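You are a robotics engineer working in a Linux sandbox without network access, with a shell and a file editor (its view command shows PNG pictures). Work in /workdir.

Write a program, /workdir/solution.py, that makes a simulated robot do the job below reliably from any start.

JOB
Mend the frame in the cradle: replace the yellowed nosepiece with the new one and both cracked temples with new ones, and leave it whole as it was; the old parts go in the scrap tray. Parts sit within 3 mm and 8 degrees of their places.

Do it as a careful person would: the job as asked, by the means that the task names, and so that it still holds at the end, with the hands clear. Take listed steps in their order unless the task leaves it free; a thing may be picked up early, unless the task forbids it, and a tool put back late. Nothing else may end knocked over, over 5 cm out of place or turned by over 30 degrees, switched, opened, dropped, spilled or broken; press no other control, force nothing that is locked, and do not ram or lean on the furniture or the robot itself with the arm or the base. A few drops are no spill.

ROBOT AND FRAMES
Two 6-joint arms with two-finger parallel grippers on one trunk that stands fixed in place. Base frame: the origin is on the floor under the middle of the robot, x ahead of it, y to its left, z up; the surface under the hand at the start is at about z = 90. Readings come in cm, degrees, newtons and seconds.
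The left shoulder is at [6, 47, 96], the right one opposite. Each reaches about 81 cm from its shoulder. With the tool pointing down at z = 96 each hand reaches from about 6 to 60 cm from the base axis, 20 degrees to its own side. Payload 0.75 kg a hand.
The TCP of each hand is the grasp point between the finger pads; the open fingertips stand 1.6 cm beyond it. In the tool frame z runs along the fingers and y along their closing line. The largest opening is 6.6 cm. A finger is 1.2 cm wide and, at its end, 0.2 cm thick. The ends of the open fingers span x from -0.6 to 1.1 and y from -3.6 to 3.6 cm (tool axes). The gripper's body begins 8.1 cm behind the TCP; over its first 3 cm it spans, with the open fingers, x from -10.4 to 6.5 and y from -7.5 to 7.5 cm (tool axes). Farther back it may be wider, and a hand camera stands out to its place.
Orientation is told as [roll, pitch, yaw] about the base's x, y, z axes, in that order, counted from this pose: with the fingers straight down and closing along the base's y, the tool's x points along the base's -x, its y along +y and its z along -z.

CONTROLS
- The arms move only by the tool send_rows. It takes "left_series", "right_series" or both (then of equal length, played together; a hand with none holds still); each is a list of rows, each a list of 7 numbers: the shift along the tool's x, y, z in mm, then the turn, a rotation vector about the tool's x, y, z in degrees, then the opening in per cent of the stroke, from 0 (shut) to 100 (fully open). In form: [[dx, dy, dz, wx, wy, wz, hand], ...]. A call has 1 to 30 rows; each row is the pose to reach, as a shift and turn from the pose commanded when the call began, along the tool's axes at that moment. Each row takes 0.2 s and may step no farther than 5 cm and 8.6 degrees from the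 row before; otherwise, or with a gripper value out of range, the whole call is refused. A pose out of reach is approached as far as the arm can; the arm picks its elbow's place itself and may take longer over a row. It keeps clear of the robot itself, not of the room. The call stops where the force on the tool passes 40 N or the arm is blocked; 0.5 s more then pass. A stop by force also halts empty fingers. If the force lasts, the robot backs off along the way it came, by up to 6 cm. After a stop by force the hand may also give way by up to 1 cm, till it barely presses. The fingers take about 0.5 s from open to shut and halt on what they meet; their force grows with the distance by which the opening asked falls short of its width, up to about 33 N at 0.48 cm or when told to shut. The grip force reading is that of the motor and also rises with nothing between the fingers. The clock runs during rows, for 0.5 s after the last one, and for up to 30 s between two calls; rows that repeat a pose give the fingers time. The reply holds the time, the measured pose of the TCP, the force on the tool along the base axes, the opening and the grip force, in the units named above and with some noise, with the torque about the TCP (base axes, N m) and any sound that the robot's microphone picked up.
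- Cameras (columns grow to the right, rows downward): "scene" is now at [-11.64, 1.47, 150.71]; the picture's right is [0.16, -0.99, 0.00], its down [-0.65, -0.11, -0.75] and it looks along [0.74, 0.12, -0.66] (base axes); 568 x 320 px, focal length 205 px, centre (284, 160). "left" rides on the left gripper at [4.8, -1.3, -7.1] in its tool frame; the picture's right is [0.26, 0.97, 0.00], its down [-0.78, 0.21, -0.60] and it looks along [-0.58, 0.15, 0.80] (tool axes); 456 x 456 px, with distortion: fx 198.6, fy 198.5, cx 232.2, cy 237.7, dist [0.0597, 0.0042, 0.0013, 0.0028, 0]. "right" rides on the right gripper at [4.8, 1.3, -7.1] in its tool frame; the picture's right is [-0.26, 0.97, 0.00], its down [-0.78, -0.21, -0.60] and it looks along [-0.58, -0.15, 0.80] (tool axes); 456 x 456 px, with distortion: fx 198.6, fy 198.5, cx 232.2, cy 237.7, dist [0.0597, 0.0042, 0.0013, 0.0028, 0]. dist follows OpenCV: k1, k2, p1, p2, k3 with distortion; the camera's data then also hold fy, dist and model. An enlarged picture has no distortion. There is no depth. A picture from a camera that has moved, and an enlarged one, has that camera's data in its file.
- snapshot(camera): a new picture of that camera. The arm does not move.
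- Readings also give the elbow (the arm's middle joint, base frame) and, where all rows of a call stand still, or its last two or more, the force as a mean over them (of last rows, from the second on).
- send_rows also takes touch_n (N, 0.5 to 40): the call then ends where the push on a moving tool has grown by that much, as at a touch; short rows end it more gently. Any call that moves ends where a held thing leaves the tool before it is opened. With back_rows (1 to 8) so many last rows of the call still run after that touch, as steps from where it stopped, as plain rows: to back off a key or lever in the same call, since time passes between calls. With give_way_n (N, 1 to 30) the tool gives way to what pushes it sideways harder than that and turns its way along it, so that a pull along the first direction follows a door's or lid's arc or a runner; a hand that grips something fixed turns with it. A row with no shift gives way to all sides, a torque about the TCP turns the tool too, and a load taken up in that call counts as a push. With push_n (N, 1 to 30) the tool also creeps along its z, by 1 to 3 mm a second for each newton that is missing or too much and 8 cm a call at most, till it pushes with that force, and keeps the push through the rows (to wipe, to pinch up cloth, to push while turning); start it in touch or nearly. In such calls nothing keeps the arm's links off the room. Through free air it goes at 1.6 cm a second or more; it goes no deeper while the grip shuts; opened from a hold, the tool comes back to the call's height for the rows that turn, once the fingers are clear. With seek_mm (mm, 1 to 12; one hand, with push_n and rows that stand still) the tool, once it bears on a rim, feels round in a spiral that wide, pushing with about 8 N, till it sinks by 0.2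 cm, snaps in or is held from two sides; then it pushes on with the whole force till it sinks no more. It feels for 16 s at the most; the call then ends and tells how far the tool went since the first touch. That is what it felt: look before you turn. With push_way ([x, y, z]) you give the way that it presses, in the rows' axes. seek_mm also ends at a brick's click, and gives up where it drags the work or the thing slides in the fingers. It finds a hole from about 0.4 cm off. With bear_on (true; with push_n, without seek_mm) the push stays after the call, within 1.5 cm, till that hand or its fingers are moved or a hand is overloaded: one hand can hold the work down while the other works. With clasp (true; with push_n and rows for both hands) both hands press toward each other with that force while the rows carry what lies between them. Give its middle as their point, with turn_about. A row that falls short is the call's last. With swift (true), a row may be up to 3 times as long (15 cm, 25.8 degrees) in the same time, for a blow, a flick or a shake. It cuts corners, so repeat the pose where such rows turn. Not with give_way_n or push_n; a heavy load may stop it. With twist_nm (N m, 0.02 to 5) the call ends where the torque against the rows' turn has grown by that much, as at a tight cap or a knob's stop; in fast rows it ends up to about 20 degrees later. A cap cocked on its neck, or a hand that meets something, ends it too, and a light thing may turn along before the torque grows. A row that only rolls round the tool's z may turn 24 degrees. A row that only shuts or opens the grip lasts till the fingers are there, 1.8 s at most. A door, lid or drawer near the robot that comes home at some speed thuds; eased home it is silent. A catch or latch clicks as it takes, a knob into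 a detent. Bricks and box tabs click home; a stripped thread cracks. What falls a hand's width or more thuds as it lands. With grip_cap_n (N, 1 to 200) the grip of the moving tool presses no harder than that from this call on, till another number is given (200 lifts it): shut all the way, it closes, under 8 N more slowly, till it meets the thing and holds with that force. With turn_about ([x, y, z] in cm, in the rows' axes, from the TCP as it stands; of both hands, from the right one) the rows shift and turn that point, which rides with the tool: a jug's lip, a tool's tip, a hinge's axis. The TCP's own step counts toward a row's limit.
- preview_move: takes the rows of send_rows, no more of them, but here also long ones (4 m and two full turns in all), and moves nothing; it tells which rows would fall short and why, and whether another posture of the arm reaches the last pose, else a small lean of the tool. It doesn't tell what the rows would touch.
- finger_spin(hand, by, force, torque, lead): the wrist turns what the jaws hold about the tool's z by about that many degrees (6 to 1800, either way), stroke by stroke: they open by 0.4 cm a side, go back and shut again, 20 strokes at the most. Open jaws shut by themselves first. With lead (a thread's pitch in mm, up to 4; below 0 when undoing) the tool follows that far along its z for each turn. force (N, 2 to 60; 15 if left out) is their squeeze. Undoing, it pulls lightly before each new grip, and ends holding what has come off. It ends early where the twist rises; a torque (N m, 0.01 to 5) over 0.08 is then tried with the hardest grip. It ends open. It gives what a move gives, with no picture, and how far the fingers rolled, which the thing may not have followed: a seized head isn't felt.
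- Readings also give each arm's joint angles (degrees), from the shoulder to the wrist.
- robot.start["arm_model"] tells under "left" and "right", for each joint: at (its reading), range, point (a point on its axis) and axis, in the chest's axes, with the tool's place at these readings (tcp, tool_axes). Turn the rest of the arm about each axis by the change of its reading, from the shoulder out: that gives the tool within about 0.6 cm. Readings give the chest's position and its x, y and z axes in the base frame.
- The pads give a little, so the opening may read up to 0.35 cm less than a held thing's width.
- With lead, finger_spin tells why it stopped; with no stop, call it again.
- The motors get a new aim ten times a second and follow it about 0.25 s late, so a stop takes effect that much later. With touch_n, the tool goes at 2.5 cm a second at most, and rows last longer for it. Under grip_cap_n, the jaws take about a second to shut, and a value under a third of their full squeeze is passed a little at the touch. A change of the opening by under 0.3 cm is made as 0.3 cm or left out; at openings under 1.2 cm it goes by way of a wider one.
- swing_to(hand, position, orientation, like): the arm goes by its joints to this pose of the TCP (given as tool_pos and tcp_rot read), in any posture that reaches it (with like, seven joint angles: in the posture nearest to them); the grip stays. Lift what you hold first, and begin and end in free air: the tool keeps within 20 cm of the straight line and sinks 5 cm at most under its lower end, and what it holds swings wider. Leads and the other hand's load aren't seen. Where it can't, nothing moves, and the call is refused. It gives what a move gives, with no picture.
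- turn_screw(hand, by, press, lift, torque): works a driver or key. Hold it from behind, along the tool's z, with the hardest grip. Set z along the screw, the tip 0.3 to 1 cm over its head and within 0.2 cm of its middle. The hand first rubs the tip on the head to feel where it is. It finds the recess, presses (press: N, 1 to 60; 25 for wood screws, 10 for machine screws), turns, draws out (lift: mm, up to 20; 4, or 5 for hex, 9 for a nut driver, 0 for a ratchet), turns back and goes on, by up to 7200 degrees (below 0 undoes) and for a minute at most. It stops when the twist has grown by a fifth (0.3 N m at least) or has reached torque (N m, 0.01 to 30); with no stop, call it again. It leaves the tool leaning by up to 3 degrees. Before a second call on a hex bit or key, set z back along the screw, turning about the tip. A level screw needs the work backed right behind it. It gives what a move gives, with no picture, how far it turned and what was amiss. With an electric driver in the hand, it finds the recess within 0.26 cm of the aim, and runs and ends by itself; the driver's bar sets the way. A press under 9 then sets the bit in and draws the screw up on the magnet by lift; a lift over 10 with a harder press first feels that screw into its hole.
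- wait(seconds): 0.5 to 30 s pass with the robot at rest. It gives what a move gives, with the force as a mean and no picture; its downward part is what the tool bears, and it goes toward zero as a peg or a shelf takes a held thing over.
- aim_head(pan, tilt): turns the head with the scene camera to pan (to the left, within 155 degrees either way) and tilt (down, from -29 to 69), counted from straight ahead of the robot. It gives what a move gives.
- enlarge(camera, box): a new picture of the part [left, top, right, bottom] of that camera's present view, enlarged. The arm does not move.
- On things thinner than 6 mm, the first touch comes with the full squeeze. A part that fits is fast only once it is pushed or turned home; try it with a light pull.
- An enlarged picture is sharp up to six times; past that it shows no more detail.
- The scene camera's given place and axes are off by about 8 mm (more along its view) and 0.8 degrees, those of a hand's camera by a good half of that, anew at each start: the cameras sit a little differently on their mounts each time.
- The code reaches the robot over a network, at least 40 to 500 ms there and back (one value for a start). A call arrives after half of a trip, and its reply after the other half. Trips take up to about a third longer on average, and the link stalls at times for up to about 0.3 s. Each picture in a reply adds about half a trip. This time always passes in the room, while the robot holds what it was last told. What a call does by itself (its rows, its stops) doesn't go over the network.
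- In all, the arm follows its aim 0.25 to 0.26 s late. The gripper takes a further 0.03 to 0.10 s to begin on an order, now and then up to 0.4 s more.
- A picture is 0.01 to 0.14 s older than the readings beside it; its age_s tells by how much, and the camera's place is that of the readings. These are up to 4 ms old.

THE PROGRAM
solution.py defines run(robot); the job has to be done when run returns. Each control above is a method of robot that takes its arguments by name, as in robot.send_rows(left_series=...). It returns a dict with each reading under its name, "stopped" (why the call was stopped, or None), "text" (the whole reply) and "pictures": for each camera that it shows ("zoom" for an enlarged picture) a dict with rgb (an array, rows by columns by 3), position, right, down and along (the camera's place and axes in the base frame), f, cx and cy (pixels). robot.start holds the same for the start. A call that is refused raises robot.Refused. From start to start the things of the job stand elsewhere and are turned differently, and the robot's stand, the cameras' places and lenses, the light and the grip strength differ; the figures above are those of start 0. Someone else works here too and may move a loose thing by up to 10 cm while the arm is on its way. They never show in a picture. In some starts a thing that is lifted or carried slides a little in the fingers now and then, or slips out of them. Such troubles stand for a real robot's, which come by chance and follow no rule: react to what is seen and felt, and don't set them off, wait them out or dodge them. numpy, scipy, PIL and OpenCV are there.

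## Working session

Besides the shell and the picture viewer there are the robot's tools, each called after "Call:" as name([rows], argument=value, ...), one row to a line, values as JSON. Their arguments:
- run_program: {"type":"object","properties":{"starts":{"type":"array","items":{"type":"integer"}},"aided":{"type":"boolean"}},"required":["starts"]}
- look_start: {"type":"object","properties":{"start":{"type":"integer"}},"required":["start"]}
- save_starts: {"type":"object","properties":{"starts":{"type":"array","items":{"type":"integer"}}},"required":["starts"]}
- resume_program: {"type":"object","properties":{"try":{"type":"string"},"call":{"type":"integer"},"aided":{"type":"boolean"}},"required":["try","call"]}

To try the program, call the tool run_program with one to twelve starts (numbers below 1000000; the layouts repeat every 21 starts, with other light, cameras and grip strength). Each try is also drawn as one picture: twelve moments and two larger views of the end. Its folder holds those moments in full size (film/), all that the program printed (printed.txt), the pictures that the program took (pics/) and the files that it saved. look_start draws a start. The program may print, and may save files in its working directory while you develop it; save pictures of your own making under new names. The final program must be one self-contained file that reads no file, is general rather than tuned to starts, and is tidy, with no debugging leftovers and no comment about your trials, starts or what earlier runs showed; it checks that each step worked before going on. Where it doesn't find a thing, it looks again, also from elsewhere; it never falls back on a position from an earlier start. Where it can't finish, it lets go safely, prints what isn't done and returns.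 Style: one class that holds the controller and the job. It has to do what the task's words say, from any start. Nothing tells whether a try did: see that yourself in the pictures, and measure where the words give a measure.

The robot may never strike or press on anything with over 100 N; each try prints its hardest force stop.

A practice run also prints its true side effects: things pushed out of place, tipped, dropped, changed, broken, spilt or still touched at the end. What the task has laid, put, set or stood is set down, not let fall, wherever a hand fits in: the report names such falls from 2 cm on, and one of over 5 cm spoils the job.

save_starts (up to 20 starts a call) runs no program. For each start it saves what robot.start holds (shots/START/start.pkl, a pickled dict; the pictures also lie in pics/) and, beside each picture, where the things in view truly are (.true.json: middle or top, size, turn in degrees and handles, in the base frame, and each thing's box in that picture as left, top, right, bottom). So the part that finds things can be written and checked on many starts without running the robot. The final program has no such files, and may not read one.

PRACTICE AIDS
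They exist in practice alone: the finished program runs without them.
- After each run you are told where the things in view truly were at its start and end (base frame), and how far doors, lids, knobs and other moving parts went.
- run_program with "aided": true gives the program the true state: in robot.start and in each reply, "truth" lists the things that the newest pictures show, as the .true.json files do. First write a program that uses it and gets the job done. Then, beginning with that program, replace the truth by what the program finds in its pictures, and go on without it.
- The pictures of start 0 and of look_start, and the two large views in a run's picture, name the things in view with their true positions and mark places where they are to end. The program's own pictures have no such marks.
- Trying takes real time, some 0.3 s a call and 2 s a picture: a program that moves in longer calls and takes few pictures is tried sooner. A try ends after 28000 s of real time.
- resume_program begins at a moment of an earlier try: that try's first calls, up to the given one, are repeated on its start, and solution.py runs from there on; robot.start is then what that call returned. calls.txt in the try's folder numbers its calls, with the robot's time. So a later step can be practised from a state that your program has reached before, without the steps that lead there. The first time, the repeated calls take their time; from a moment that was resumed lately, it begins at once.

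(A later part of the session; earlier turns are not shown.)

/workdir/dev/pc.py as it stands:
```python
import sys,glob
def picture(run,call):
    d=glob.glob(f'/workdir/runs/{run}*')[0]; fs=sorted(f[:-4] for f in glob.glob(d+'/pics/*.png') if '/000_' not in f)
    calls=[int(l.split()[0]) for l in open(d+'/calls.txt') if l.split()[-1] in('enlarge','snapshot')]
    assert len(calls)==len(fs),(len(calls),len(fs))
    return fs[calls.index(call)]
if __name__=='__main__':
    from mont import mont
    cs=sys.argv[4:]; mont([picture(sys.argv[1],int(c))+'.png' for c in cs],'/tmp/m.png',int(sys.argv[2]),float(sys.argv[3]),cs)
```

Call:
run_program(starts=[105,106,109,116,122,129,131,133,134,135,142,145])

```text
start 105: the program ran to its end; ended at 607 s after 381 calls; force stops 0; side effects: none; picture: runs/047_start105/film.png
truly, at the start (base frame, cm): glasses front middle [40.0, -1.0, 91.8], turned -90.0 degrees; new nosepiece middle [49.3, -25.4, 90.6], turned 81.0 degrees; new temple middle [39.6, -15.3, 97.9], turned -103.0 degrees; new temple middle [38.5, -19.9, 97.9], turned -103.0 degrees; cracked temple middle [39.9, 5.3, 98.9], turned -90.0 degrees; cracked temple middle [39.9, -7.4, 98.9], turned -90.0 degrees; scrap tray top [39.5, 17.5, 90.4], turned -90.0 degrees; spares board middle [35.6, -16.8, 91.7], turned -103.0 degrees; scrap tray middle [39.5, 17.5, 91.7], turned -90.0 degrees; blue round glasses left temple middle [55.4, -14.5, 92.9], turned to 0.0 degrees (shut 85.0, open 0.0); optical screwdriver middle [54.7, 17.4, 90.5], turned -84.0 degrees; right bench top drawer middle [41.6, -2.0, 77.3], slid to -0.0 (shut 0.0, open 29.0); job tray middle [62.0, -14.0, 92.1], turned 0.0 degrees; glasses middle [62.0, -22.0,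 92.5], turned 0.0 degrees; black glasses case lid middle [57.0, 36.0, 94.6], turned to -0.0 degrees (shut 0.0, open 105.0); nose pad pliers middle [64.7, 8.1, 90.5], turned 80.0 degrees
truly, at the end (base frame, cm): glasses front middle [40.0, -1.1, 91.8], turned -90.0 degrees; new nosepiece middle [40.2, -1.1, 92.6], turned -90.0 degrees; new temple middle [39.9, 5.3, 98.9], turned -90.0 degrees; new temple middle [39.9, -7.4, 98.9], turned -90.0 degrees; cracked temple middle [40.4, 18.5, 90.6], turned 79.0 degrees; cracked temple middle [39.6, 14.9, 90.9], turned 66.0 degrees; scrap tray top [39.5, 17.5, 90.4], turned -90.0 degrees; spares board middle [35.6, -16.6, 91.7], turned -102.0 degrees; scrap tray middle [39.5, 17.5, 91.7], turned -90.0 degrees; black glasses case lid middle [57.0, 36.0, 94.6], turned to -0.0 degrees (shut 0.0, open 105.0); glasses case middle [57.0, 36.0, 91.4], turned -90.0 degrees; glasses middle [54.0, 57.4, 92.1], turned -84.0 degrees
truly, parts that move: blue round glasses left temple turns from 85 (shut) to 0 (open) degrees: 0 at the start, 0 to 0 on the way, 0 at the end; right bench top drawer slides from 0 (shut) to 290 (open) mm: -0 at the start, -0 to -0 on the way, -0 at the end; black glasses case lid turns from 0 (shut) to 105 (open) degrees: -0 at the start, -0 to -0 on the way, -0 at the end; right bench third drawer slides from 0 (shut) to 290 (open) mm: 0 at the start, 0 to 0 on the way, 0 at the end; nose pad pliers arm turns from 0 (shut) to 25 (open) degrees: -0 at the start, -0 to -0 on the way, -0 at the end; blue round glasses right temple turns from 85 (shut) to 0 (open) degrees: 0 at the start, 0 to 0 on the way, 0 at the end; frame warmer mode dial turns from 0 (shut) to 100 (open) degrees: 0 at the start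, 0 to 0 on the way, 0 at the end

start 106: the program ran to its end; ended at 553 s after 371 calls; force stops 0; side effects: none; picture: runs/047_start106/film.png
truly, at the start (base frame, cm): glasses front middle [40.0, -1.0, 91.8], turned -90.0 degrees; new nosepiece middle [50.3, -10.8, 90.6], turned 49.0 degrees; new temple middle [37.8, -19.0, 97.9], turned -79.0 degrees; new temple middle [38.7, -23.7, 97.9], turned -79.0 degrees; yellowed nosepiece middle [40.2, -1.0, 92.6], turned -90.0 degrees; cracked temple middle [39.9, 5.4, 98.9], turned -90.0 degrees; cracked temple middle [39.9, -7.3, 98.9], turned -90.0 degrees; scrap tray top [39.5, 17.5, 90.4], turned -90.0 degrees; scrap tray middle [39.5, 17.5, 91.7], turned -90.0 degrees; optical screwdriver middle [54.7, 17.4, 90.5], turned -84.0 degrees; right bench top drawer middle [41.6, -2.0, 77.3], slid to -0.0 (shut 0.0, open 29.0); spares board middle [34.7, -22.0, 91.7], turned -79.0 degrees; black glasses case lid middle [57.0, 36.0, 94.6], turned to -0.0 degrees (shut 0.0, open 105.0); blue round glasses left temple middle [55.4, -14.5, 92.9], turned to 0.0 degrees (shut 85.0, open 0.0); nose pad pliers middle [64.7, 8.1, 90.5], turned 80.0 degrees; glasses case middle [57.0, 36.0, 91.4], turned -90.0 degrees
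truly, at the end (base frame, cm): glasses front middle [40.1, -0.9, 91.8], turned -90.0 degrees; new nosepiece middle [40.2, -0.9, 92.6], turned -90.0 degrees; new temple middle [39.9, 5.4, 98.9], turned -90.0 degrees; new temple middle [39.9, -7.3, 98.9], turned -90.0 degrees; yellowed nosepiece middle [39.1, 18.1, 91.2], turned -118.0 degrees; cracked temple middle [39.7, 17.6, 90.6], turned 79.0 degrees; cracked temple middle [39.7, 20.1, 90.9], turned -139.0 degrees; scrap tray top [39.5, 17.6, 90.4], turned -90.0 degrees; spares board middle [34.7, -22.0, 91.7], turned -80.0 degrees; scrap tray middle [39.5, 17.6, 91.7], turned -90.0 degrees; black glasses case lid middle [57.0, 36.0, 94.6], turned to -0.0 degrees (shut 0.0, open 105.0); glasses case middle [57.0, 36.0, 91.4], turned -90.0 degrees; glasses middle [54.0, 57.4, 92.1], turned -84.0 degrees; optical screwdriver middle [54.7, 17.4, 90.5], turned -84.0 degrees
truly, parts that move: right bench top drawer slides from 0 (shut) to 290 (open) mm: -0 at the start, -0 to -0 on the way, -0 at the end; black glasses case lid turns from 0 (shut) to 105 (open) degrees: -0 at the start, -0 to -0 on the way, -0 at the end; blue round glasses left temple turns from 85 (shut) to 0 (open) degrees: 0 at the start, 0 to 0 on the way, 0 at the end; nose pad pliers arm turns from 0 (shut) to 25 (open) degrees: -0 at the start, -0 to -0 on the way, -0 at the end; right bench third drawer slides from 0 (shut) to 290 (open) mm: 0 at the start, 0 to 0 on the way, 0 at the end; blue round glasses right temple turns from 85 (shut) to 0 (open) degrees: 0 at the start, 0 to 0 on the way, 0 at the end; black round glasses right temple turns from 85 (shut) to 0 (open) degrees: 0 at the start, 0 to 0 on the way, 0 at the end

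start 109: the program ran to its end; ended at 684 s after 378 calls; force stops 0; side effects: none; picture: runs/047_start109/film.png
truly, at the start (base frame, cm): glasses front middle [40.0, 19.0, 91.8], turned -90.0 degrees; new nosepiece middle [29.2, 7.8, 90.6], turned 122.0 degrees; new temple middle [43.6, 5.4, 97.9], turned -81.0 degrees; new temple middle [44.4, 0.6, 97.9], turned -81.0 degrees; cracked temple middle [39.9, 25.4, 98.9], turned -90.0 degrees; cracked temple middle [39.9, 12.7, 98.9], turned -90.0 degrees; scrap tray top [39.5, 37.5, 90.4], turned -90.0 degrees; scrap tray middle [39.5, 37.5, 91.7], turned -90.0 degrees; optical screwdriver middle [54.7, 37.4, 90.5], turned -84.0 degrees; spares board middle [40.5, 2.5, 91.7], turned -81.0 degrees
truly, at the end (base frame, cm): glasses front middle [40.0, 18.9, 91.8], turned -91.0 degrees; new nosepiece middle [40.1, 18.9, 92.6], turned -91.0 degrees; new temple middle [40.0, 25.3, 98.9], turned -91.0 degrees; new temple middle [39.7, 12.6, 98.9], turned -92.0 degrees; yellowed nosepiece middle [44.1, 37.1, 91.5], turned 118.0 degrees; cracked temple middle [39.2, 37.4, 90.6], turned -106.0 degrees; cracked temple middle [40.8, 40.2, 90.9], turned -109.0 degrees; scrap tray top [39.7, 37.5, 90.4], turned -90.0 degrees; scrap tray middle [39.7, 37.5, 91.7], turned -90.0 degrees; optical screwdriver middle [54.7, 37.4, 90.5], turned -84.0 degrees; black glasses case lid middle [57.0, 56.0, 94.6], turned to -0.0 degrees (shut 0.0, open 105.0); glasses case middle [57.0, 56.0, 91.4], turned -90.0 degrees
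truly, parts that move: right bench top drawer slides from 0 (shut) to 290 (open) mm: -0 at the start, -0 to -0 on the way, -0 at the end; blue round glasses left temple turns from 85 (shut) to 0 (open) degrees: 0 at the start, 0 to 0 on the way, 0 at the end; black glasses case lid turns from 0 (shut) to 105 (open) degrees: -0 at the start, -0 to -0 on the way, -0 at the end; blue round glasses right temple turns from 85 (shut) to 0 (open) degrees: 0 at the start, 0 to 0 on the way, 0 at the end; nose pad pliers arm turns from 0 (shut) to 25 (open) degrees: -0 at the start, -0 to -0 on the way, -0 at the end; frame warmer mode dial turns from 0 (shut) to 100 (open) degrees: 0 at the start, 0 to 0 on the way, 0 at the end; right bench third drawer slides from 0 (shut) to 290 (open) mm: 0 at the start, 0 to 0 on the way, 0 at the end

start 116: the program ran to its end; ended at 596 s after 364 calls; force stops 0; side effects: none; picture: runs/047_start116/film.png
truly, at the start (base frame, cm): glasses front middle [40.0, -1.0, 91.8], turned -90.0 degrees; new temple middle [40.3, -17.2, 97.9], turned -97.0 degrees; new temple middle [39.7, -22.0, 97.9], turned -97.0 degrees; yellowed nosepiece middle [40.2, -1.0, 92.6], turned -90.0 degrees; cracked temple middle [39.9, 5.4, 98.9], turned -90.0 degrees; cracked temple middle [39.9, -7.3, 98.9], turned -90.0 degrees; scrap tray top [39.5, 17.5, 90.4], turned -90.0 degrees; scrap tray middle [39.5, 17.5, 91.7], turned -90.0 degrees; optical screwdriver middle [54.7, 17.4, 90.5], turned -84.0 degrees; spares board middle [36.5, -19.2, 91.7], turned -97.0 degrees; right bench top drawer middle [41.6, -2.0, 77.3], slid to -0.0 (shut 0.0, open 29.0); black glasses case lid middle [57.0, 36.0, 94.6], turned to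 -0.0 degrees (shut 0.0, open 105.0); blue round glasses left temple middle [55.4, -14.5, 92.9], turned to 0.0 degrees (shut 85.0, open 0.0); nose pad pliers middle [64.7, 8.1, 90.5], turned 80.0 degrees; glasses case middle [57.0, 36.0, 91.4], turned -90.0 degrees
truly, at the end (base frame, cm): glasses front middle [40.0, -0.9, 91.8], turned -90.0 degrees; new nosepiece middle [40.1, -0.9, 92.6], turned -91.0 degrees; new temple middle [39.8, 5.4, 98.9], turned -89.0 degrees; new temple middle [39.8, -7.3, 98.9], turned -90.0 degrees; yellowed nosepiece middle [38.7, 17.8, 91.3], turned -89.0 degrees; cracked temple middle [39.2, 17.6, 90.6], turned -88.0 degrees; cracked temple middle [39.2, 15.1, 90.9], turned 41.0 degrees; scrap tray top [39.5, 17.5, 90.4], turned -90.0 degrees; spares board middle [36.5, -19.2, 91.7], turned -97.0 degrees; scrap tray middle [39.5, 17.5, 91.7], turned -90.0 degrees; black glasses case lid middle [57.0, 36.0, 94.6], turned to -0.0 degrees (shut 0.0, open 105.0); glasses case middle [57.0, 36.0, 91.4], turned -90.0 degrees; glasses middle [54.0, 57.4, 92.1], turned -84.0 degrees; optical screwdriver middle [54.7, 17.4, 90.5], turned -84.0 degrees
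truly, parts that move: right bench top drawer slides from 0 (shut) to 290 (open) mm: -0 at the start, -0 to -0 on the way, -0 at the end; black glasses case lid turns from 0 (shut) to 105 (open) degrees: -0 at the start, -0 to -0 on the way, -0 at the end; blue round glasses left temple turns from 85 (shut) to 0 (open) degrees: 0 at the start, 0 to 0 on the way, 0 at the end; right bench third drawer slides from 0 (shut) to 290 (open) mm: 0 at the start, 0 to 0 on the way, 0 at the end; blue round glasses right temple turns from 85 (shut) to 0 (open) degrees: 0 at the start, 0 to 0 on the way, 0 at the end; nose pad pliers arm turns from 0 (shut) to 25 (open) degrees: -0 at the start, -0 to -0 on the way, -0 at the end

start 122: the program ran to its end; ended at 655 s after 446 calls; force stops 0; side effects: none; picture: runs/047_start122/film.png
truly, at the start (base frame, cm): glasses front middle [40.0, 14.0, 91.8], turned -90.0 degrees; new nosepiece middle [46.0, 4.2, 90.6], turned -70.0 degrees; new temple middle [41.4, -10.6, 97.9], turned -89.0 degrees; yellowed nosepiece middle [40.2, 14.0, 92.6], turned -90.0 degrees; cracked temple middle [39.9, 20.4, 98.9], turned -90.0 degrees; cracked temple middle [39.9, 7.7, 98.9], turned -90.0 degrees; scrap tray top [39.5, 32.5, 90.4], turned -90.0 degrees; scrap tray middle [39.5, 32.5, 91.7], turned -90.0 degrees; optical screwdriver middle [54.7, 32.4, 90.5], turned -84.0 degrees; right bench top drawer middle [41.6, 13.0, 77.3], slid to -0.0 (shut 0.0, open 29.0); nose pad pliers middle [64.7, 23.1, 90.5], turned 80.0 degrees; black glasses case lid middle [57.0, 51.0, 94.6], turned to -0.0 degrees (shut 0.0, open 105.0); nose pad pliers arm middle [66.7, 22.4, 90.5], turned to -0.0 degrees (shut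 0.0, open 25.0); spares board middle [37.8, -8.2, 91.7], turned -89.0 degrees; glasses case middle [57.0, 51.0, 91.4], turned -90.0 degrees; job tray middle [62.0, 1.0, 92.1], turned 0.0 degrees
truly, at the end (base frame, cm): glasses front middle [40.0, 14.1, 91.8], turned -90.0 degrees; new nosepiece middle [40.1, 14.1, 92.6], turned -90.0 degrees; new temple middle [39.9, 20.4, 98.9], turned -91.0 degrees; new temple middle [39.8, 7.7, 98.9], turned -90.0 degrees; yellowed nosepiece middle [43.2, 32.5, 91.0], turned -68.0 degrees; cracked temple middle [39.7, 32.2, 90.6], turned 86.0 degrees; cracked temple middle [38.4, 29.2, 90.9], turned 74.0 degrees; scrap tray top [39.0, 32.5, 90.4], turned -90.0 degrees; scrap tray middle [39.0, 32.5, 91.7], turned -90.0 degrees; optical screwdriver middle [54.7, 32.4, 90.5], turned -84.0 degrees; black glasses case lid middle [57.0, 51.0, 94.6], turned to -0.0 degrees (shut 0.0, open 105.0); spares board middle [37.7, -8.3, 91.7], turned -90.0 degrees; glasses case middle [57.0, 51.0, 91.4], turned -90.0 degrees
truly, parts that move: right bench top drawer slides from 0 (shut) to 290 (open) mm: -0 at the start, -0 to -0 on the way, -0 at the end; black glasses case lid turns from 0 (shut) to 105 (open) degrees: -0 at the start, -0 to -0 on the way, -0 at the end; nose pad pliers arm turns from 0 (shut) to 25 (open) degrees: -0 at the start, -0 to -0 on the way, -0 at the end; blue round glasses left temple turns from 85 (shut) to 0 (open) degrees: 0 at the start, 0 to 0 on the way, 0 at the end; right bench third drawer slides from 0 (shut) to 290 (open) mm: 0 at the start, 0 to 0 on the way, 0 at the end; blue round glasses right temple turns from 85 (shut) to 0 (open) degrees: 0 at the start, 0 to 0 on the way, 0 at the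 end; frame warmer mode dial turns from 0 (shut) to 100 (open) degrees: 0 at the start, 0 to 0 on the way, 0 at the end; black round glasses right temple turns from 85 (shut) to 0 (open) degrees: 0 at the start, 0 to 0 on the way, 0 at the end
the yellowed nosepiece can't be laid in the scrap tray

start 129: the program ran to its end; ended at 535 s after 369 calls; force stops 0; side effects: none; picture: runs/047_start129/film.png
truly, at the start (base frame, cm): glasses front middle [40.0, -1.0, 91.8], turned -90.0 degrees; new nosepiece middle [29.0, -25.9, 90.6], turned -151.0 degrees; new temple middle [47.2, -18.1, 97.9], turned -94.0 degrees; new temple middle [46.9, -22.9, 97.9], turned -94.0 degrees; cracked temple middle [39.9, 5.4, 98.9], turned -90.0 degrees; cracked temple middle [39.9, -7.3, 98.9], turned -90.0 degrees; scrap tray top [39.5, 17.5, 90.4], turned -90.0 degrees; scrap tray middle [39.5, 17.5, 91.7], turned -90.0 degrees; optical screwdriver middle [54.7, 17.4, 90.5], turned -84.0 degrees; right bench top drawer middle [41.6, -2.0, 77.3], slid to -0.0 (shut 0.0, open 29.0); spares board middle [43.5, -20.3, 91.7], turned -94.0 degrees; blue round glasses left temple middle [55.4, -14.5, 92.9], turned to 0.0 degrees (shut 85.0, open 0.0); nose pad pliers middle [64.7, 8.1, 90.5], turned 80.0 degrees; black glasses case lid middle [57.0, 36.0, 94.6], turned to -0.0 degrees (shut 0.0, open 105.0); nose pad pliers arm middle [66.7, 7.4, 90.5], turned to -0.0 degrees (shut 0.0, open 25.0); glasses case middle [57.0, 36.0, 91.4], turned -90.0 degrees
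truly, at the end (base frame, cm): glasses front middle [40.1, -0.9, 91.8], turned -90.0 degrees; new nosepiece middle [40.2, -0.9, 92.6], turned -90.0 degrees; new temple middle [39.9, 5.4, 98.9], turned -89.0 degrees; new temple middle [39.9, -7.3, 98.9], turned -91.0 degrees; yellowed nosepiece middle [39.1, 17.7, 91.4], turned -95.0 degrees; cracked temple middle [38.8, 17.7, 90.6], turned 63.0 degrees; cracked temple middle [39.5, 17.5, 91.2], turned 65.0 degrees; scrap tray top [39.5, 17.4, 90.4], turned -90.0 degrees; scrap tray middle [39.5, 17.4, 91.7], turned -90.0 degrees; spares board middle [43.5, -20.3, 91.7], turned -94.0 degrees; black glasses case lid middle [57.0, 36.0, 94.6], turned to -0.0 degrees (shut 0.0, open 105.0); glasses case middle [57.0, 36.0, 91.4], turned -90.0 degrees; optical screwdriver middle [54.7, 17.4, 90.5], turned -84.0 degrees; glasses middle [54.0, 57.4, 92.1], turned -84.0 degrees
truly, parts that move: right bench top drawer slides from 0 (shut) to 290 (open) mm: -0 at the start, -0 to -0 on the way, -0 at the end; blue round glasses left temple turns from 85 (shut) to 0 (open) degrees: 0 at the start, 0 to 0 on the way, 0 at the end; black glasses case lid turns from 0 (shut) to 105 (open) degrees: -0 at the start, -0 to -0 on the way, -0 at the end; nose pad pliers arm turns from 0 (shut) to 25 (open) degrees: -0 at the start, -0 to -0 on the way, -0 at the end; right bench third drawer slides from 0 (shut) to 290 (open) mm: 0 at the start, 0 to 0 on the way, 0 at the end; blue round glasses right temple turns from 85 (shut) to 0 (open) degrees: 0 at the start, 0 to 0 on the way, 0 at the end; frame warmer mode dial turns from 0 (shut) to 100 (open) degrees: 0 at the start, 0 to 0 on the way, 0 at the end

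start 131: the program ran to its end; ended at 669 s after 363 calls; force stops 0; side effects: none; picture: runs/047_start131/film.png
truly, at the start (base frame, cm): glasses front middle [40.0, -1.0, 91.8], turned -90.0 degrees; new nosepiece middle [30.0, -17.0, 90.6], turned 85.0 degrees; new temple middle [43.7, -19.7, 97.9], turned -94.0 degrees; new temple middle [43.3, -24.5, 97.9], turned -94.0 degrees; yellowed nosepiece middle [40.1, -1.0, 92.6], turned -90.0 degrees; cracked temple middle [39.9, 5.3, 98.9], turned -90.0 degrees; cracked temple middle [39.9, -7.4, 98.9], turned -90.0 degrees; scrap tray top [39.5, 17.5, 90.4], turned -90.0 degrees; scrap tray middle [39.5, 17.5, 91.7], turned -90.0 degrees; optical screwdriver middle [54.7, 17.4, 90.5], turned -84.0 degrees; right bench top drawer middle [41.6, -2.0, 77.3], slid to -0.0 (shut 0.0, open 29.0); spares board middle [39.9, -21.9, 91.7], turned -94.0 degrees; black glasses case lid middle [57.0, 36.0, 94.6], turned to -0.0 degrees (shut 0.0, open 105.0); blue round glasses left temple middle [55.4, -14.5, 92.9], turned to 0.0 degrees (shut 85.0, open 0.0); nose pad pliers middle [64.7, 8.1, 90.5], turned 80.0 degrees; glasses case middle [57.0, 36.0, 91.4], turned -90.0 degrees
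truly, at the end (base frame, cm): glasses front middle [40.0, -1.1, 91.8], turned -89.0 degrees; new nosepiece middle [40.1, -1.1, 92.6], turned -88.0 degrees; new temple middle [39.7, 5.3, 98.9], turned -90.0 degrees; new temple middle [40.0, -7.4, 98.9], turned -90.0 degrees; yellowed nosepiece middle [39.1, 17.5, 91.6], turned -119.0 degrees; cracked temple middle [40.2, 17.3, 90.6], turned 178.0 degrees; cracked temple middle [40.2, 19.9, 90.9], turned -138.0 degrees; scrap tray top [39.6, 17.4, 90.4], turned -90.0 degrees; spares board middle [39.9, -21.8, 91.7], turned -94.0 degrees; scrap tray middle [39.6, 17.4, 91.7], turned -90.0 degrees; black glasses case lid middle [57.0, 36.0, 94.6], turned to -0.0 degrees (shut 0.0, open 105.0); glasses case middle [57.0, 36.0, 91.4], turned -90.0 degrees; glasses middle [54.0, 57.4, 92.1], turned -84.0 degrees; optical screwdriver middle [54.7, 17.4, 90.5], turned -84.0 degrees
truly, parts that move: right bench top drawer slides from 0 (shut) to 290 (open) mm: -0 at the start, -0 to -0 on the way, -0 at the end; black glasses case lid turns from 0 (shut) to 105 (open) degrees: -0 at the start, -0 to -0 on the way, -0 at the end; blue round glasses left temple turns from 85 (shut) to 0 (open) degrees: 0 at the start, 0 to 0 on the way, 0 at the end; right bench third drawer slides from 0 (shut) to 290 (open) mm: 0 at the start, 0 to 0 on the way, 0 at the end; nose pad pliers arm turns from 0 (shut) to 25 (open) degrees: -0 at the start, -0 to -0 on the way, -0 at the end; frame warmer mode dial turns from 0 (shut) to 100 (open) degrees: 0 at the start, 0 to 0 on the way, 0 at the end; blue round glasses right temple turns from 85 (shut) to 0 (open) degrees: 0 at the start, 0 to 0 on the way, 0 at the end

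start 133: the program ran to its end; ended at 617 s after 386 calls; force stops 0; side effects: none; picture: runs/047_start133/film.png
truly, at the start (base frame, cm): glasses front middle [40.0, 19.0, 91.8], turned -90.0 degrees; new nosepiece middle [41.5, -6.3, 90.6], turned 78.0 degrees; new temple middle [38.6, 3.0, 97.9], turned -90.0 degrees; new temple middle [38.6, -1.8, 97.9], turned -90.0 degrees; yellowed nosepiece middle [40.2, 19.0, 92.6], turned -90.0 degrees; cracked temple middle [39.9, 25.4, 98.9], turned -90.0 degrees; cracked temple middle [39.9, 12.7, 98.9], turned -90.0 degrees; scrap tray top [39.5, 37.5, 90.4], turned -90.0 degrees; scrap tray middle [39.5, 37.5, 91.7], turned -90.0 degrees; optical screwdriver middle [54.7, 37.4, 90.5], turned -84.0 degrees; black glasses case lid middle [57.0, 56.0, 94.6], turned to -0.0 degrees (shut 0.0, open 105.0); spares board middle [35.0, 0.6, 91.7], turned -90.0 degrees; glasses case middle [57.0, 56.0, 91.4], turned -90.0 degrees; right bench top drawer middle [41.6, 18.0, 77.3], slid to -0.0 (shut 0.0, open 29.0)
truly, at the end (base frame, cm): glasses front middle [40.0, 19.0, 91.8], turned -91.0 degrees; new nosepiece middle [40.2, 19.0, 92.6], turned -91.0 degrees; new temple middle [40.0, 25.4, 98.9], turned -91.0 degrees; new temple middle [39.8, 12.7, 98.9], turned -91.0 degrees; yellowed nosepiece middle [35.2, 37.9, 91.0], turned 110.0 degrees; cracked temple middle [39.2, 37.9, 90.6], turned -91.0 degrees; cracked temple middle [39.0, 35.7, 90.9], turned 52.0 degrees; scrap tray top [39.5, 37.7, 90.4], turned -90.0 degrees; scrap tray middle [39.5, 37.7, 91.7], turned -90.0 degrees; optical screwdriver middle [54.7, 37.4, 90.5], turned -84.0 degrees; black glasses case lid middle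 [57.0, 56.0, 94.6], turned to -0.0 degrees (shut 0.0, open 105.0)
truly, parts that move: black glasses case lid turns from 0 (shut) to 105 (open) degrees: -0 at the start, -0 to -0 on the way, -0 at the end; right bench top drawer slides from 0 (shut) to 290 (open) mm: -0 at the start, -0 to -0 on the way, -0 at the end; blue round glasses left temple turns from 85 (shut) to 0 (open) degrees: 0 at the start, 0 to 0 on the way, 0 at the end; nose pad pliers arm turns from 0 (shut) to 25 (open) degrees: -0 at the start, -0 to -0 on the way, -0 at the end; blue round glasses right temple turns from 85 (shut) to 0 (open) degrees: 0 at the start, 0 to 0 on the way, 0 at the end; right bench third drawer slides from 0 (shut) to 290 (open) mm: 0 at the start, 0 to 0 on the way, 0 at the end; frame warmer mode dial turns from 0 (shut) to 100 (open) degrees: 0 at the start, 0 to 0 on the way, 0 at the end

start 134: the program ran to its end; ended at 642 s after 364 calls; force stops 0; side effects: none; picture: runs/047_start134/film.png
truly, at the start (base frame, cm): glasses front middle [40.0, 9.0, 91.8], turned -90.0 degrees; new nosepiece middle [47.4, 13.5, 90.6], turned -134.0 degrees; new temple middle [42.3, -7.7, 97.9], turned -79.0 degrees; new temple middle [43.2, -12.4, 97.9], turned -79.0 degrees; yellowed nosepiece middle [40.2, 9.0, 92.6], turned -90.0 degrees; cracked temple middle [39.9, 15.3, 98.9], turned -90.0 degrees; cracked temple middle [39.9, 2.6, 98.9], turned -90.0 degrees; scrap tray top [39.5, 27.5, 90.4], turned -90.0 degrees; scrap tray middle [39.5, 27.5, 91.7], turned -90.0 degrees; optical screwdriver middle [54.7, 27.4, 90.5], turned -84.0 degrees; spares board middle [39.2, -10.7, 91.7], turned -79.0 degrees; right bench top drawer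 middle [41.6, 8.0, 77.3], slid to -0.0 (shut 0.0, open 29.0); black glasses case lid middle [57.0, 46.0, 94.6], turned to -0.0 degrees (shut 0.0, open 105.0); blue round glasses left temple middle [55.4, -4.5, 92.9], turned to 0.0 degrees (shut 85.0, open 0.0); nose pad pliers middle [64.7, 18.1, 90.5], turned 80.0 degrees
truly, at the end (base frame, cm): glasses front middle [40.0, 8.9, 91.8], turned -91.0 degrees; new nosepiece middle [40.1, 8.9, 92.6], turned -92.0 degrees; new temple middle [40.0, 15.3, 98.9], turned -91.0 degrees; new temple middle [39.7, 2.6, 98.9], turned -91.0 degrees; yellowed nosepiece middle [34.8, 27.6, 91.2], turned -55.0 degrees; cracked temple middle [39.7, 27.3, 90.6], turned 79.0 degrees; cracked temple middle [39.0, 24.7, 90.9], turned 74.0 degrees; scrap tray top [39.4, 27.5, 90.4], turned -90.0 degrees; scrap tray middle [39.4, 27.5, 91.7], turned -90.0 degrees; black glasses case lid middle [57.0, 46.0, 94.6], turned to -0.0 degrees (shut 0.0, open 105.0); optical screwdriver middle [54.7, 27.4, 90.5], turned -84.0 degrees; spares board middle [39.1, -10.7, 91.7], turned -79.0 degrees; glasses case middle [57.0, 46.0, 91.4], turned -90.0 degrees
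truly, parts that move: right bench top drawer slides from 0 (shut) to 290 (open) mm: -0 at the start, -0 to -0 on the way, -0 at the end; black glasses case lid turns from 0 (shut) to 105 (open) degrees: -0 at the start, -0 to -0 on the way, -0 at the end; blue round glasses left temple turns from 85 (shut) to 0 (open) degrees: 0 at the start, 0 to 0 on the way, 0 at the end; right bench third drawer slides from 0 (shut) to 290 (open) mm: 0 at the start, 0 to 0 on the way, 0 at the end; blue round glasses right temple turns from 85 (shut) to 0 (open) degrees: 0 at the start, 0 to 0 on the way, 0 at the end; nose pad pliers arm turns from 0 (shut) to 25 (open) degrees: -0 at the start, -0 to -0 on the way, -0 at the end; frame warmer mode dial turns from 0 (shut) to 100 (open) degrees: 0 at the start, 0 to 0 on the way, 0 at the end

start 135: the program ran to its end; ended at 536 s after 346 calls; force stops 0; side effects: none; picture: runs/047_start135/film.png
truly, at the start (base frame, cm): glasses front middle [40.0, -1.0, 91.8], turned -90.0 degrees; new nosepiece middle [48.4, -3.1, 90.6], turned 52.0 degrees; new temple middle [38.6, -18.6, 97.9], turned -80.0 degrees; new temple middle [39.4, -23.3, 97.9], turned -80.0 degrees; yellowed nosepiece middle [40.2, -1.0, 92.6], turned -90.0 degrees; cracked temple middle [39.9, 5.4, 98.9], turned -90.0 degrees; cracked temple middle [39.9, -7.3, 98.9], turned -90.0 degrees; scrap tray top [39.5, 17.5, 90.4], turned -90.0 degrees; scrap tray middle [39.5, 17.5, 91.7], turned -90.0 degrees; optical screwdriver middle [54.7, 17.4, 90.5], turned -84.0 degrees; right bench top drawer middle [41.6, -2.0, 77.3], slid to -0.0 (shut 0.0, open 29.0); spares board middle [35.5, -21.6, 91.7], turned -80.0 degrees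; blue round glasses left temple middle [55.4, -14.5, 92.9], turned to 0.0 degrees (shut 85.0, open 0.0); black glasses case lid middle [57.0, 36.0, 94.6], turned to -0.0 degrees (shut 0.0, open 105.0); nose pad pliers middle [64.7, 8.1, 90.5], turned 80.0 degrees; glasses case middle [57.0, 36.0, 91.4], turned -90.0 degrees
truly, at the end (base frame, cm): glasses front middle [40.0, -0.9, 91.8], turned -90.0 degrees; new nosepiece middle [40.1, -0.9, 92.6], turned -89.0 degrees; new temple middle [39.8, 5.4, 98.9], turned -89.0 degrees; new temple middle [39.9, -7.3, 98.9], turned -90.0 degrees; yellowed nosepiece middle [39.1, 17.8, 91.2], turned -103.0 degrees; cracked temple middle [40.1, 16.7, 90.6], turned -115.0 degrees; cracked temple middle [40.1, 20.0, 90.9], turned -141.0 degrees; scrap tray top [39.6, 16.9, 90.4], turned -90.0 degrees; spares board middle [35.4, -21.7, 91.7], turned -80.0 degrees; scrap tray middle [39.6, 16.9, 91.7], turned -90.0 degrees; black glasses case lid middle [57.0, 36.0, 94.6], turned to -0.0 degrees (shut 0.0, open 105.0); glasses case middle [57.0, 36.0, 91.4], turned -90.0 degrees; glasses middle [54.0, 57.4, 92.1], turned -84.0 degrees; optical screwdriver middle [54.7, 17.4, 90.5], turned -84.0 degrees
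truly, parts that move: right bench top drawer slides from 0 (shut) to 290 (open) mm: -0 at the start, -0 to -0 on the way, -0 at the end; blue round glasses left temple turns from 85 (shut) to 0 (open) degrees: 0 at the start, 0 to 0 on the way, 0 at the end; black glasses case lid turns from 0 (shut) to 105 (open) degrees: -0 at the start, -0 to -0 on the way, -0 at the end; right bench third drawer slides from 0 (shut) to 290 (open) mm: 0 at the start, 0 to 0 on the way, 0 at the end; nose pad pliers arm turns from 0 (shut) to 25 (open) degrees: -0 at the start, -0 to -0 on the way, -0 at the end; blue round glasses right temple turns from 85 (shut) to 0 (open) degrees: 0 at the start, 0 to 0 on the way, 0 at the end; frame warmer mode dial turns from 0 (shut) to 100 (open) degrees: 0 at the start, 0 to 0 on the way, 0 at the end

start 142: the program ran to its end; ended at 544 s after 365 calls; force stops 0; side effects: none; picture: runs/047_start142/film.png
truly, at the start (base frame, cm): glasses front middle [40.0, -1.0, 91.8], turned -90.0 degrees; new temple middle [39.8, -16.1, 97.9], turned -69.0 degrees; new temple middle [41.5, -20.6, 97.9], turned -69.0 degrees; yellowed nosepiece middle [40.2, -1.0, 92.6], turned -90.0 degrees; cracked temple middle [39.9, 5.4, 98.9], turned -90.0 degrees; cracked temple middle [39.9, -7.3, 98.9], turned -90.0 degrees; scrap tray top [39.5, 17.5, 90.4], turned -90.0 degrees; scrap tray middle [39.5, 17.5, 91.7], turned -90.0 degrees; optical screwdriver middle [54.7, 17.4, 90.5], turned -84.0 degrees; spares board middle [37.3, -19.7, 91.7], turned -69.0 degrees; right bench top drawer middle [41.6, -2.0, 77.3], slid to -0.0 (shut 0.0, open 29.0); blue round glasses left temple middle [55.4, -14.5, 92.9], turned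 to 0.0 degrees (shut 85.0, open 0.0); nose pad pliers middle [64.7, 8.1, 90.5], turned 80.0 degrees; black glasses case lid middle [57.0, 36.0, 94.6], turned to -0.0 degrees (shut 0.0, open 105.0)
truly, at the end (base frame, cm): glasses front middle [40.0, -0.9, 91.8], turned -89.0 degrees; new nosepiece middle [40.2, -1.0, 92.6], turned -88.0 degrees; new temple middle [39.7, 5.4, 98.9], turned -89.0 degrees; new temple middle [40.0, -7.3, 98.9], turned -90.0 degrees; yellowed nosepiece middle [39.0, 19.3, 91.4], turned -5.0 degrees; cracked temple middle [39.8, 17.5, 90.6], turned -124.0 degrees; cracked temple middle [40.4, 18.2, 90.9], turned -120.0 degrees; scrap tray top [39.6, 17.5, 90.4], turned -90.0 degrees; spares board middle [37.3, -19.7, 91.7], turned -69.0 degrees; scrap tray middle [39.6, 17.5, 91.7], turned -90.0 degrees; black glasses case lid middle [57.0, 36.0, 94.6], turned to -0.0 degrees (shut 0.0, open 105.0); glasses case middle [57.0, 36.0, 91.4], turned -90.0 degrees; glasses middle [54.0, 57.4, 92.1], turned -84.0 degrees; optical screwdriver middle [54.7, 17.4, 90.5], turned -84.0 degrees
truly, parts that move: right bench top drawer slides from 0 (shut) to 290 (open) mm: -0 at the start, -0 to -0 on the way, -0 at the end; blue round glasses left temple turns from 85 (shut) to 0 (open) degrees: 0 at the start, 0 to 0 on the way, 0 at the end; black glasses case lid turns from 0 (shut) to 105 (open) degrees: -0 at the start, -0 to -0 on the way, -0 at the end; right bench third drawer slides from 0 (shut) to 290 (open) mm: 0 at the start, 0 to 0 on the way, 0 at the end; nose pad pliers arm turns from 0 (shut) to 25 (open) degrees: -0 at the start, -0 to -0 on the way, -0 at the end; blue round glasses right temple turns from 85 (shut)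 to 0 (open) degrees: 0 at the start, 0 to 0 on the way, 0 at the end; black round glasses right temple turns from 85 (shut) to 0 (open) degrees: 0 at the start, 0 to 0 on the way, 0 at the end; frame warmer mode dial turns from 0 (shut) to 100 (open) degrees: 0 at the start, 0 to 0 on the way, 0 at the end

start 145: the program ran to its end; ended at 588 s after 422 calls; force stops 0; side effects: none; picture: runs/047_start145/film.png
truly, at the start (base frame, cm): glasses front middle [40.0, 9.0, 91.8], turned -90.0 degrees; new temple middle [40.2, -10.1, 97.9], turned -98.0 degrees; new temple middle [39.6, -14.8, 97.9], turned -98.0 degrees; yellowed nosepiece middle [40.2, 9.0, 92.6], turned -90.0 degrees; cracked temple middle [39.9, 15.4, 98.9], turned -90.0 degrees; cracked temple middle [39.9, 2.7, 98.9], turned -90.0 degrees; scrap tray top [39.5, 27.5, 90.4], turned -90.0 degrees; scrap tray middle [39.5, 27.5, 91.7], turned -90.0 degrees; optical screwdriver middle [54.7, 27.4, 90.5], turned -84.0 degrees; spares board middle [36.4, -12.0, 91.7], turned -98.0 degrees; right bench top drawer middle [41.6, 8.0, 77.3], slid to -0.0 (shut 0.0, open 29.0); blue round glasses left temple middle [55.4, -4.5, 92.9], turned to 0.0 degrees (shut 85.0, open 0.0); nose pad pliers middle [64.7, 18.1, 90.5], turned 80.0 degrees; nose pad pliers arm middle [66.7, 17.4, 90.5], turned to -0.0 degrees (shut 0.0, open 25.0); black glasses case lid middle [57.0, 46.0, 94.6], turned to -0.0 degrees (shut 0.0, open 105.0); job tray middle [62.0, -4.0, 92.1], turned 0.0 degrees
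truly, at the end (base frame, cm): glasses front middle [40.0, 9.1, 91.8], turned -89.0 degrees; new nosepiece middle [40.1, 9.1, 92.6], turned -89.0 degrees; new temple middle [39.8, 15.4, 98.9], turned -89.0 degrees; new temple middle [39.9, 2.7, 98.9], turned -89.0 degrees; yellowed nosepiece middle [36.4, 25.3, 91.2], turned 125.0 degrees; cracked temple middle [39.1, 26.2, 90.6], turned -87.0 degrees; cracked temple middle [39.1, 29.9, 90.9], turned -108.0 degrees; scrap tray top [39.7, 27.3, 90.4], turned -90.0 degrees; scrap tray middle [39.7, 27.3, 91.7], turned -90.0 degrees; spares board middle [36.3, -11.9, 91.7], turned -98.0 degrees; black glasses case lid middle [57.0, 46.0, 94.6], turned to -0.0 degrees (shut 0.0, open 105.0); optical screwdriver middle [54.7, 27.4, 90.5], turned -84.0 degrees; glasses case middle [57.0, 46.0, 91.4], turned -90.0 degrees
truly, parts that move: right bench top drawer slides from 0 (shut) to 290 (open) mm: -0 at the start, -0 to -0 on the way, -0 at the end; blue round glasses left temple turns from 85 (shut) to 0 (open) degrees: 0 at the start, 0 to 0 on the way, 0 at the end; nose pad pliers arm turns from 0 (shut) to 25 (open) degrees: -0 at the start, -0 to -0 on the way, -0 at the end; black glasses case lid turns from 0 (shut) to 105 (open) degrees: -0 at the start, -0 to -0 on the way, -0 at the end; right bench third drawer slides from 0 (shut) to 290 (open) mm: 0 at the start, 0 to 0 on the way, 0 at the end; blue round glasses right temple turns from 85 (shut) to 0 (open) degrees: 0 at the start, 0 to 0 on the way, 0 at the end; frame warmer mode dial turns from 0 (shut) to 100 (open) degrees: 0 at the start, 0 to 0 on the way, 0 at the end
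```

```bash
cd /workdir; cp -r src dev/src_047; python3 dev/rep.py 47; grep -h astray runs/047*/log.txt | awk '{print $4,$5}' | sort -k2 -n | tail -4 | tr '\n' ';'
```

```text
047_start105 |pull:l,lv1.2 g0.74 pop@6 drop1.0 |pull:l,lv1.3 g0.67 pop@-16 drop1.3 |pull:l,lv2.1 g2.11 pop@12 drop0.9 g1.75 |pick#181 aside g1.78 |pick#202 ins(6)#254 snap@-18 g0.32 |pick#292 snap@-6 ins(4)#324 g0.32 |pick#340 snap@-12 ins(4)#376 END 381 calls cpu 48
047_start106 |pull:l,lv1.2 g0.73 pop@6 drop0.8 |pull:l,lv1.4 g0.66 pop@6 drop0.9 |pull:l,lv1.9 g2.11 pop@-30 drop0.4 (no nosepiece#170) g1.58 |pick#185 aside g1.85 |pick#205 ins(4)#243 snap@-21 g0.3 |pick#278 snap@-9 ins(4)#311 g0.33 |pick#327 snap@-6 ins(4)#366 END 371 calls cpu 47
047_start109 (no frame#8) (no frame#12) |pull:l,lv1.9 g0.86 pop@8 (no tray#79) drop0.8 |pull:l,lv1.4 g0.67 pop@-13 drop1.0 (astray 0.58 0.08) |pull:l,lv1.6 g2.11 pop@10 (no tray#183) drop0.6 (astray 0.58 0.14) g1.7 |pick#214 ins(4)#249 snap@-21 a0.62 g0.74 |pick#287 snap@-12 ins(4)#322 g0.32 |pick#340 snap@-12 ins(4)#374 END 378 calls cpu 37
047_start116 |pull:l,lv1.2 g0.73 pop@8 drop0.7 |pull:l,lv1.3 g0.66 pop@6 drop0.8 |pull:l,lv2.0 g2.13 pop@-21 drop0.7 g1.78 |pick#180 aside (no nosepiece#193) g1.78 |pick#203 ins(4)#236 snap@-18 g0.32 |pick#271 snap@-3 ins(5)#312 g0.32 |pick#328 snap@-9 ins(4)#360 END 364 calls cpu 46
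047_start122 |pull:l,lv1.9 g0.85 pop@6 drop0.8 |pull:l,lv1.3 g0.66 pop@6 drop1.1 |pull:l,lv1.8 g2.11 pop@12 (no tray#168) (no tray#174) [!! the yellowed nosepiece can't be laid in the scrap tray] drop0.3 g1.43 |pick#206 ins(13)#306 snap@-12 g0.8 |pick#340 snap@-12 ins(4)#375 g0.82 |pick#395 snap@-9 ins(5)#442 END 446 calls cpu 54
047_start129 |pull:l,lv1.2 g0.75 pop@6 drop0.7 |pull:l,lv1.4 g0.66 pop@10 drop0.9 |pull:l,lv2.0 g2.09 pop@8 drop0.8 g1.78 |pick#176 ins(6)#229 snap@-18 g0.33 |pick#264 snap@-12 ins(5)#317 g0.33 |pick#331 snap@-9 ins(4)#364 END 369 calls cpu 41
047_start131 |pull:l,lv1.2 g0.74 pop@8 drop0.9 |pull:l,lv1.4 g0.67 pop@6 drop0.9 |pull:l,lv1.8 g1.96 pop@-30 drop0.5 g1.69 |pick#185 aside g1.78 |pick#206 ins(4)#239 snap@-15 g0.32 |pick#275 snap@-12 ins(4)#309 g0.32 |pick#323 snap@-9 ins(4)#358 END 363 calls cpu 51
047_start133 |pull:l,lv1.9 g0.87 pop@4 drop0.7 |pull:l,lv1.4 g0.68 pop@6 drop0.8 |pull:l,lv1.8 g2.13 pop@-30 drop0.3 g1.82 |pick#188 aside g1.79 |pick#206 ins(4)#243 snap@-18 g0.34 |pick#282 snap@-12 ins(5)#330 g0.34 |pick#348 snap@-9 ins(4)#382 END 386 calls cpu 50
047_start134 |pull:l,lv1.4 g0.8 pop@4 drop0.8 |pull:l,lv1.3 g0.66 pop@6 drop1.0 |pull:l,lv1.8 g2.12 pop@8 drop0.4 (no nosepiece#173) g1.68 |pick#184 ins(4)#225 snap@-15 g0.75 |pick#263 snap@-12 ins(4)#300 g0.32 |pick#317 snap@-9 ins(4)#359 END 364 calls cpu 47
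047_start135 |pull:l,lv1.2 g0.75 pop@6 drop0.8 |pull:l,lv1.4 g0.67 pop@8 drop0.9 |pull:l,lv2.0 g2.09 pop@4 drop0.3 g1.59 |pick#168 aside g1.8 |pick#189 ins(4)#223 snap@-18 g0.32 |pick#260 snap@-9 ins(4)#293 g0.32 |pick#308 snap@-12 ins(4)#342 END 346 calls cpu 43
047_start142 |pull:l,lv1.2 g0.74 pop@8 drop1.1 |pull:l,lv1.4 g0.67 pop@-13 drop0.9 |pull:l,lv2.0 g2.12 pop@18 drop0.7 g1.76 |pick#197 ins(4)#234 snap@-12 g0.32 |pick#265 snap@-6 ins(4)#305 g0.32 |pick#323 snap@-9 ins(4)#361 END 365 calls cpu 45
047_start145 |pull:l,lv1.3 g0.86 pop@-15 (no tray#75) drop1.0 |pull:l,lv1.4 g0.66 pop@10 drop1.0 |pull:l,lv1.7 g2.11 pop@-22 drop0.8 g1.83 |pick#200 aside g1.68 |pick#217 ins(4)#252 snap@-15 g0.82 |pick#292 snap@-3 ins(7)#355 g0.31 |pick#374 snap@-12 ins(4)#417 END 422 calls cpu 57
0.87 0.16;0.87 0.16;0.88 0.17;0.85 0.18;
```

```bash
cd /workdir/dev; grep -n "tray" ../runs/047_start122/log.txt | sed -n 1,30p | cut -c1-120; python3 pc.py 047_start122 3 1 168 169 174 175
```

```text
7:  note 13 scrap tray True 0.76 143 (39.21 32.24 90.00 | yaw 1 lean 0)
43:  note 62 scrap tray True 0.73 101 (39.69 32.84 90.00 | yaw 0 lean 0)
45:  note 64 scrap tray True 0.61 100 (39.26 32.54 90.00 | yaw -0 lean 0)
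46:  let go 67 cracked left temple tray (46.04 30.48 91.50 | yaw -105 lean 90) low 91.23
51:  astray 75 False 0.86 0.10
77:  note 114 scrap tray True 0.55 105 (39.14 32.25 90.00 | yaw 1 lean 0)
79:  let go 117 cracked right temple tray (32.63 29.41 91.76 | yaw 105 lean 90) low 91.55
84:  astray 124 False 0.86 0.12
116:  note 168 scrap tray False 0.49 89 (38.85 32.26 90.00 | yaw 2 lean 0)
117:  note 169 scrap tray True 0.92 140 (39.40 32.89 89.91 | yaw -0 lean 0)
119:  note 171 scrap tray True 0.58 106 (39.13 32.27 90.00 | yaw 2 lean 0)
121:  note 174 scrap tray False 0.46 79 (38.97 32.28 90.00 | yaw 2 lean 0)
122:  note 175 scrap tray True 0.93 163 (39.43 33.03 89.86 | yaw -1 lean 0)
123:!! the yellowed nosepiece can't be laid in the scrap tray
127:  note 182 scrap tray True 0.66 113 (39.24 32.57 90.00 | yaw 0 lean 0)
128:  let go 185 yellowed nosepiece tray (44.11 33.28 91.35 | yaw 29 lean 30) low 90.66
133:  astray 195 False 0.88 0.13
219:  astray 327 False 0.82 0.11
263:  astray 380 False 0.86 0.09
306:  astray 446 False 0.88 0.09
```

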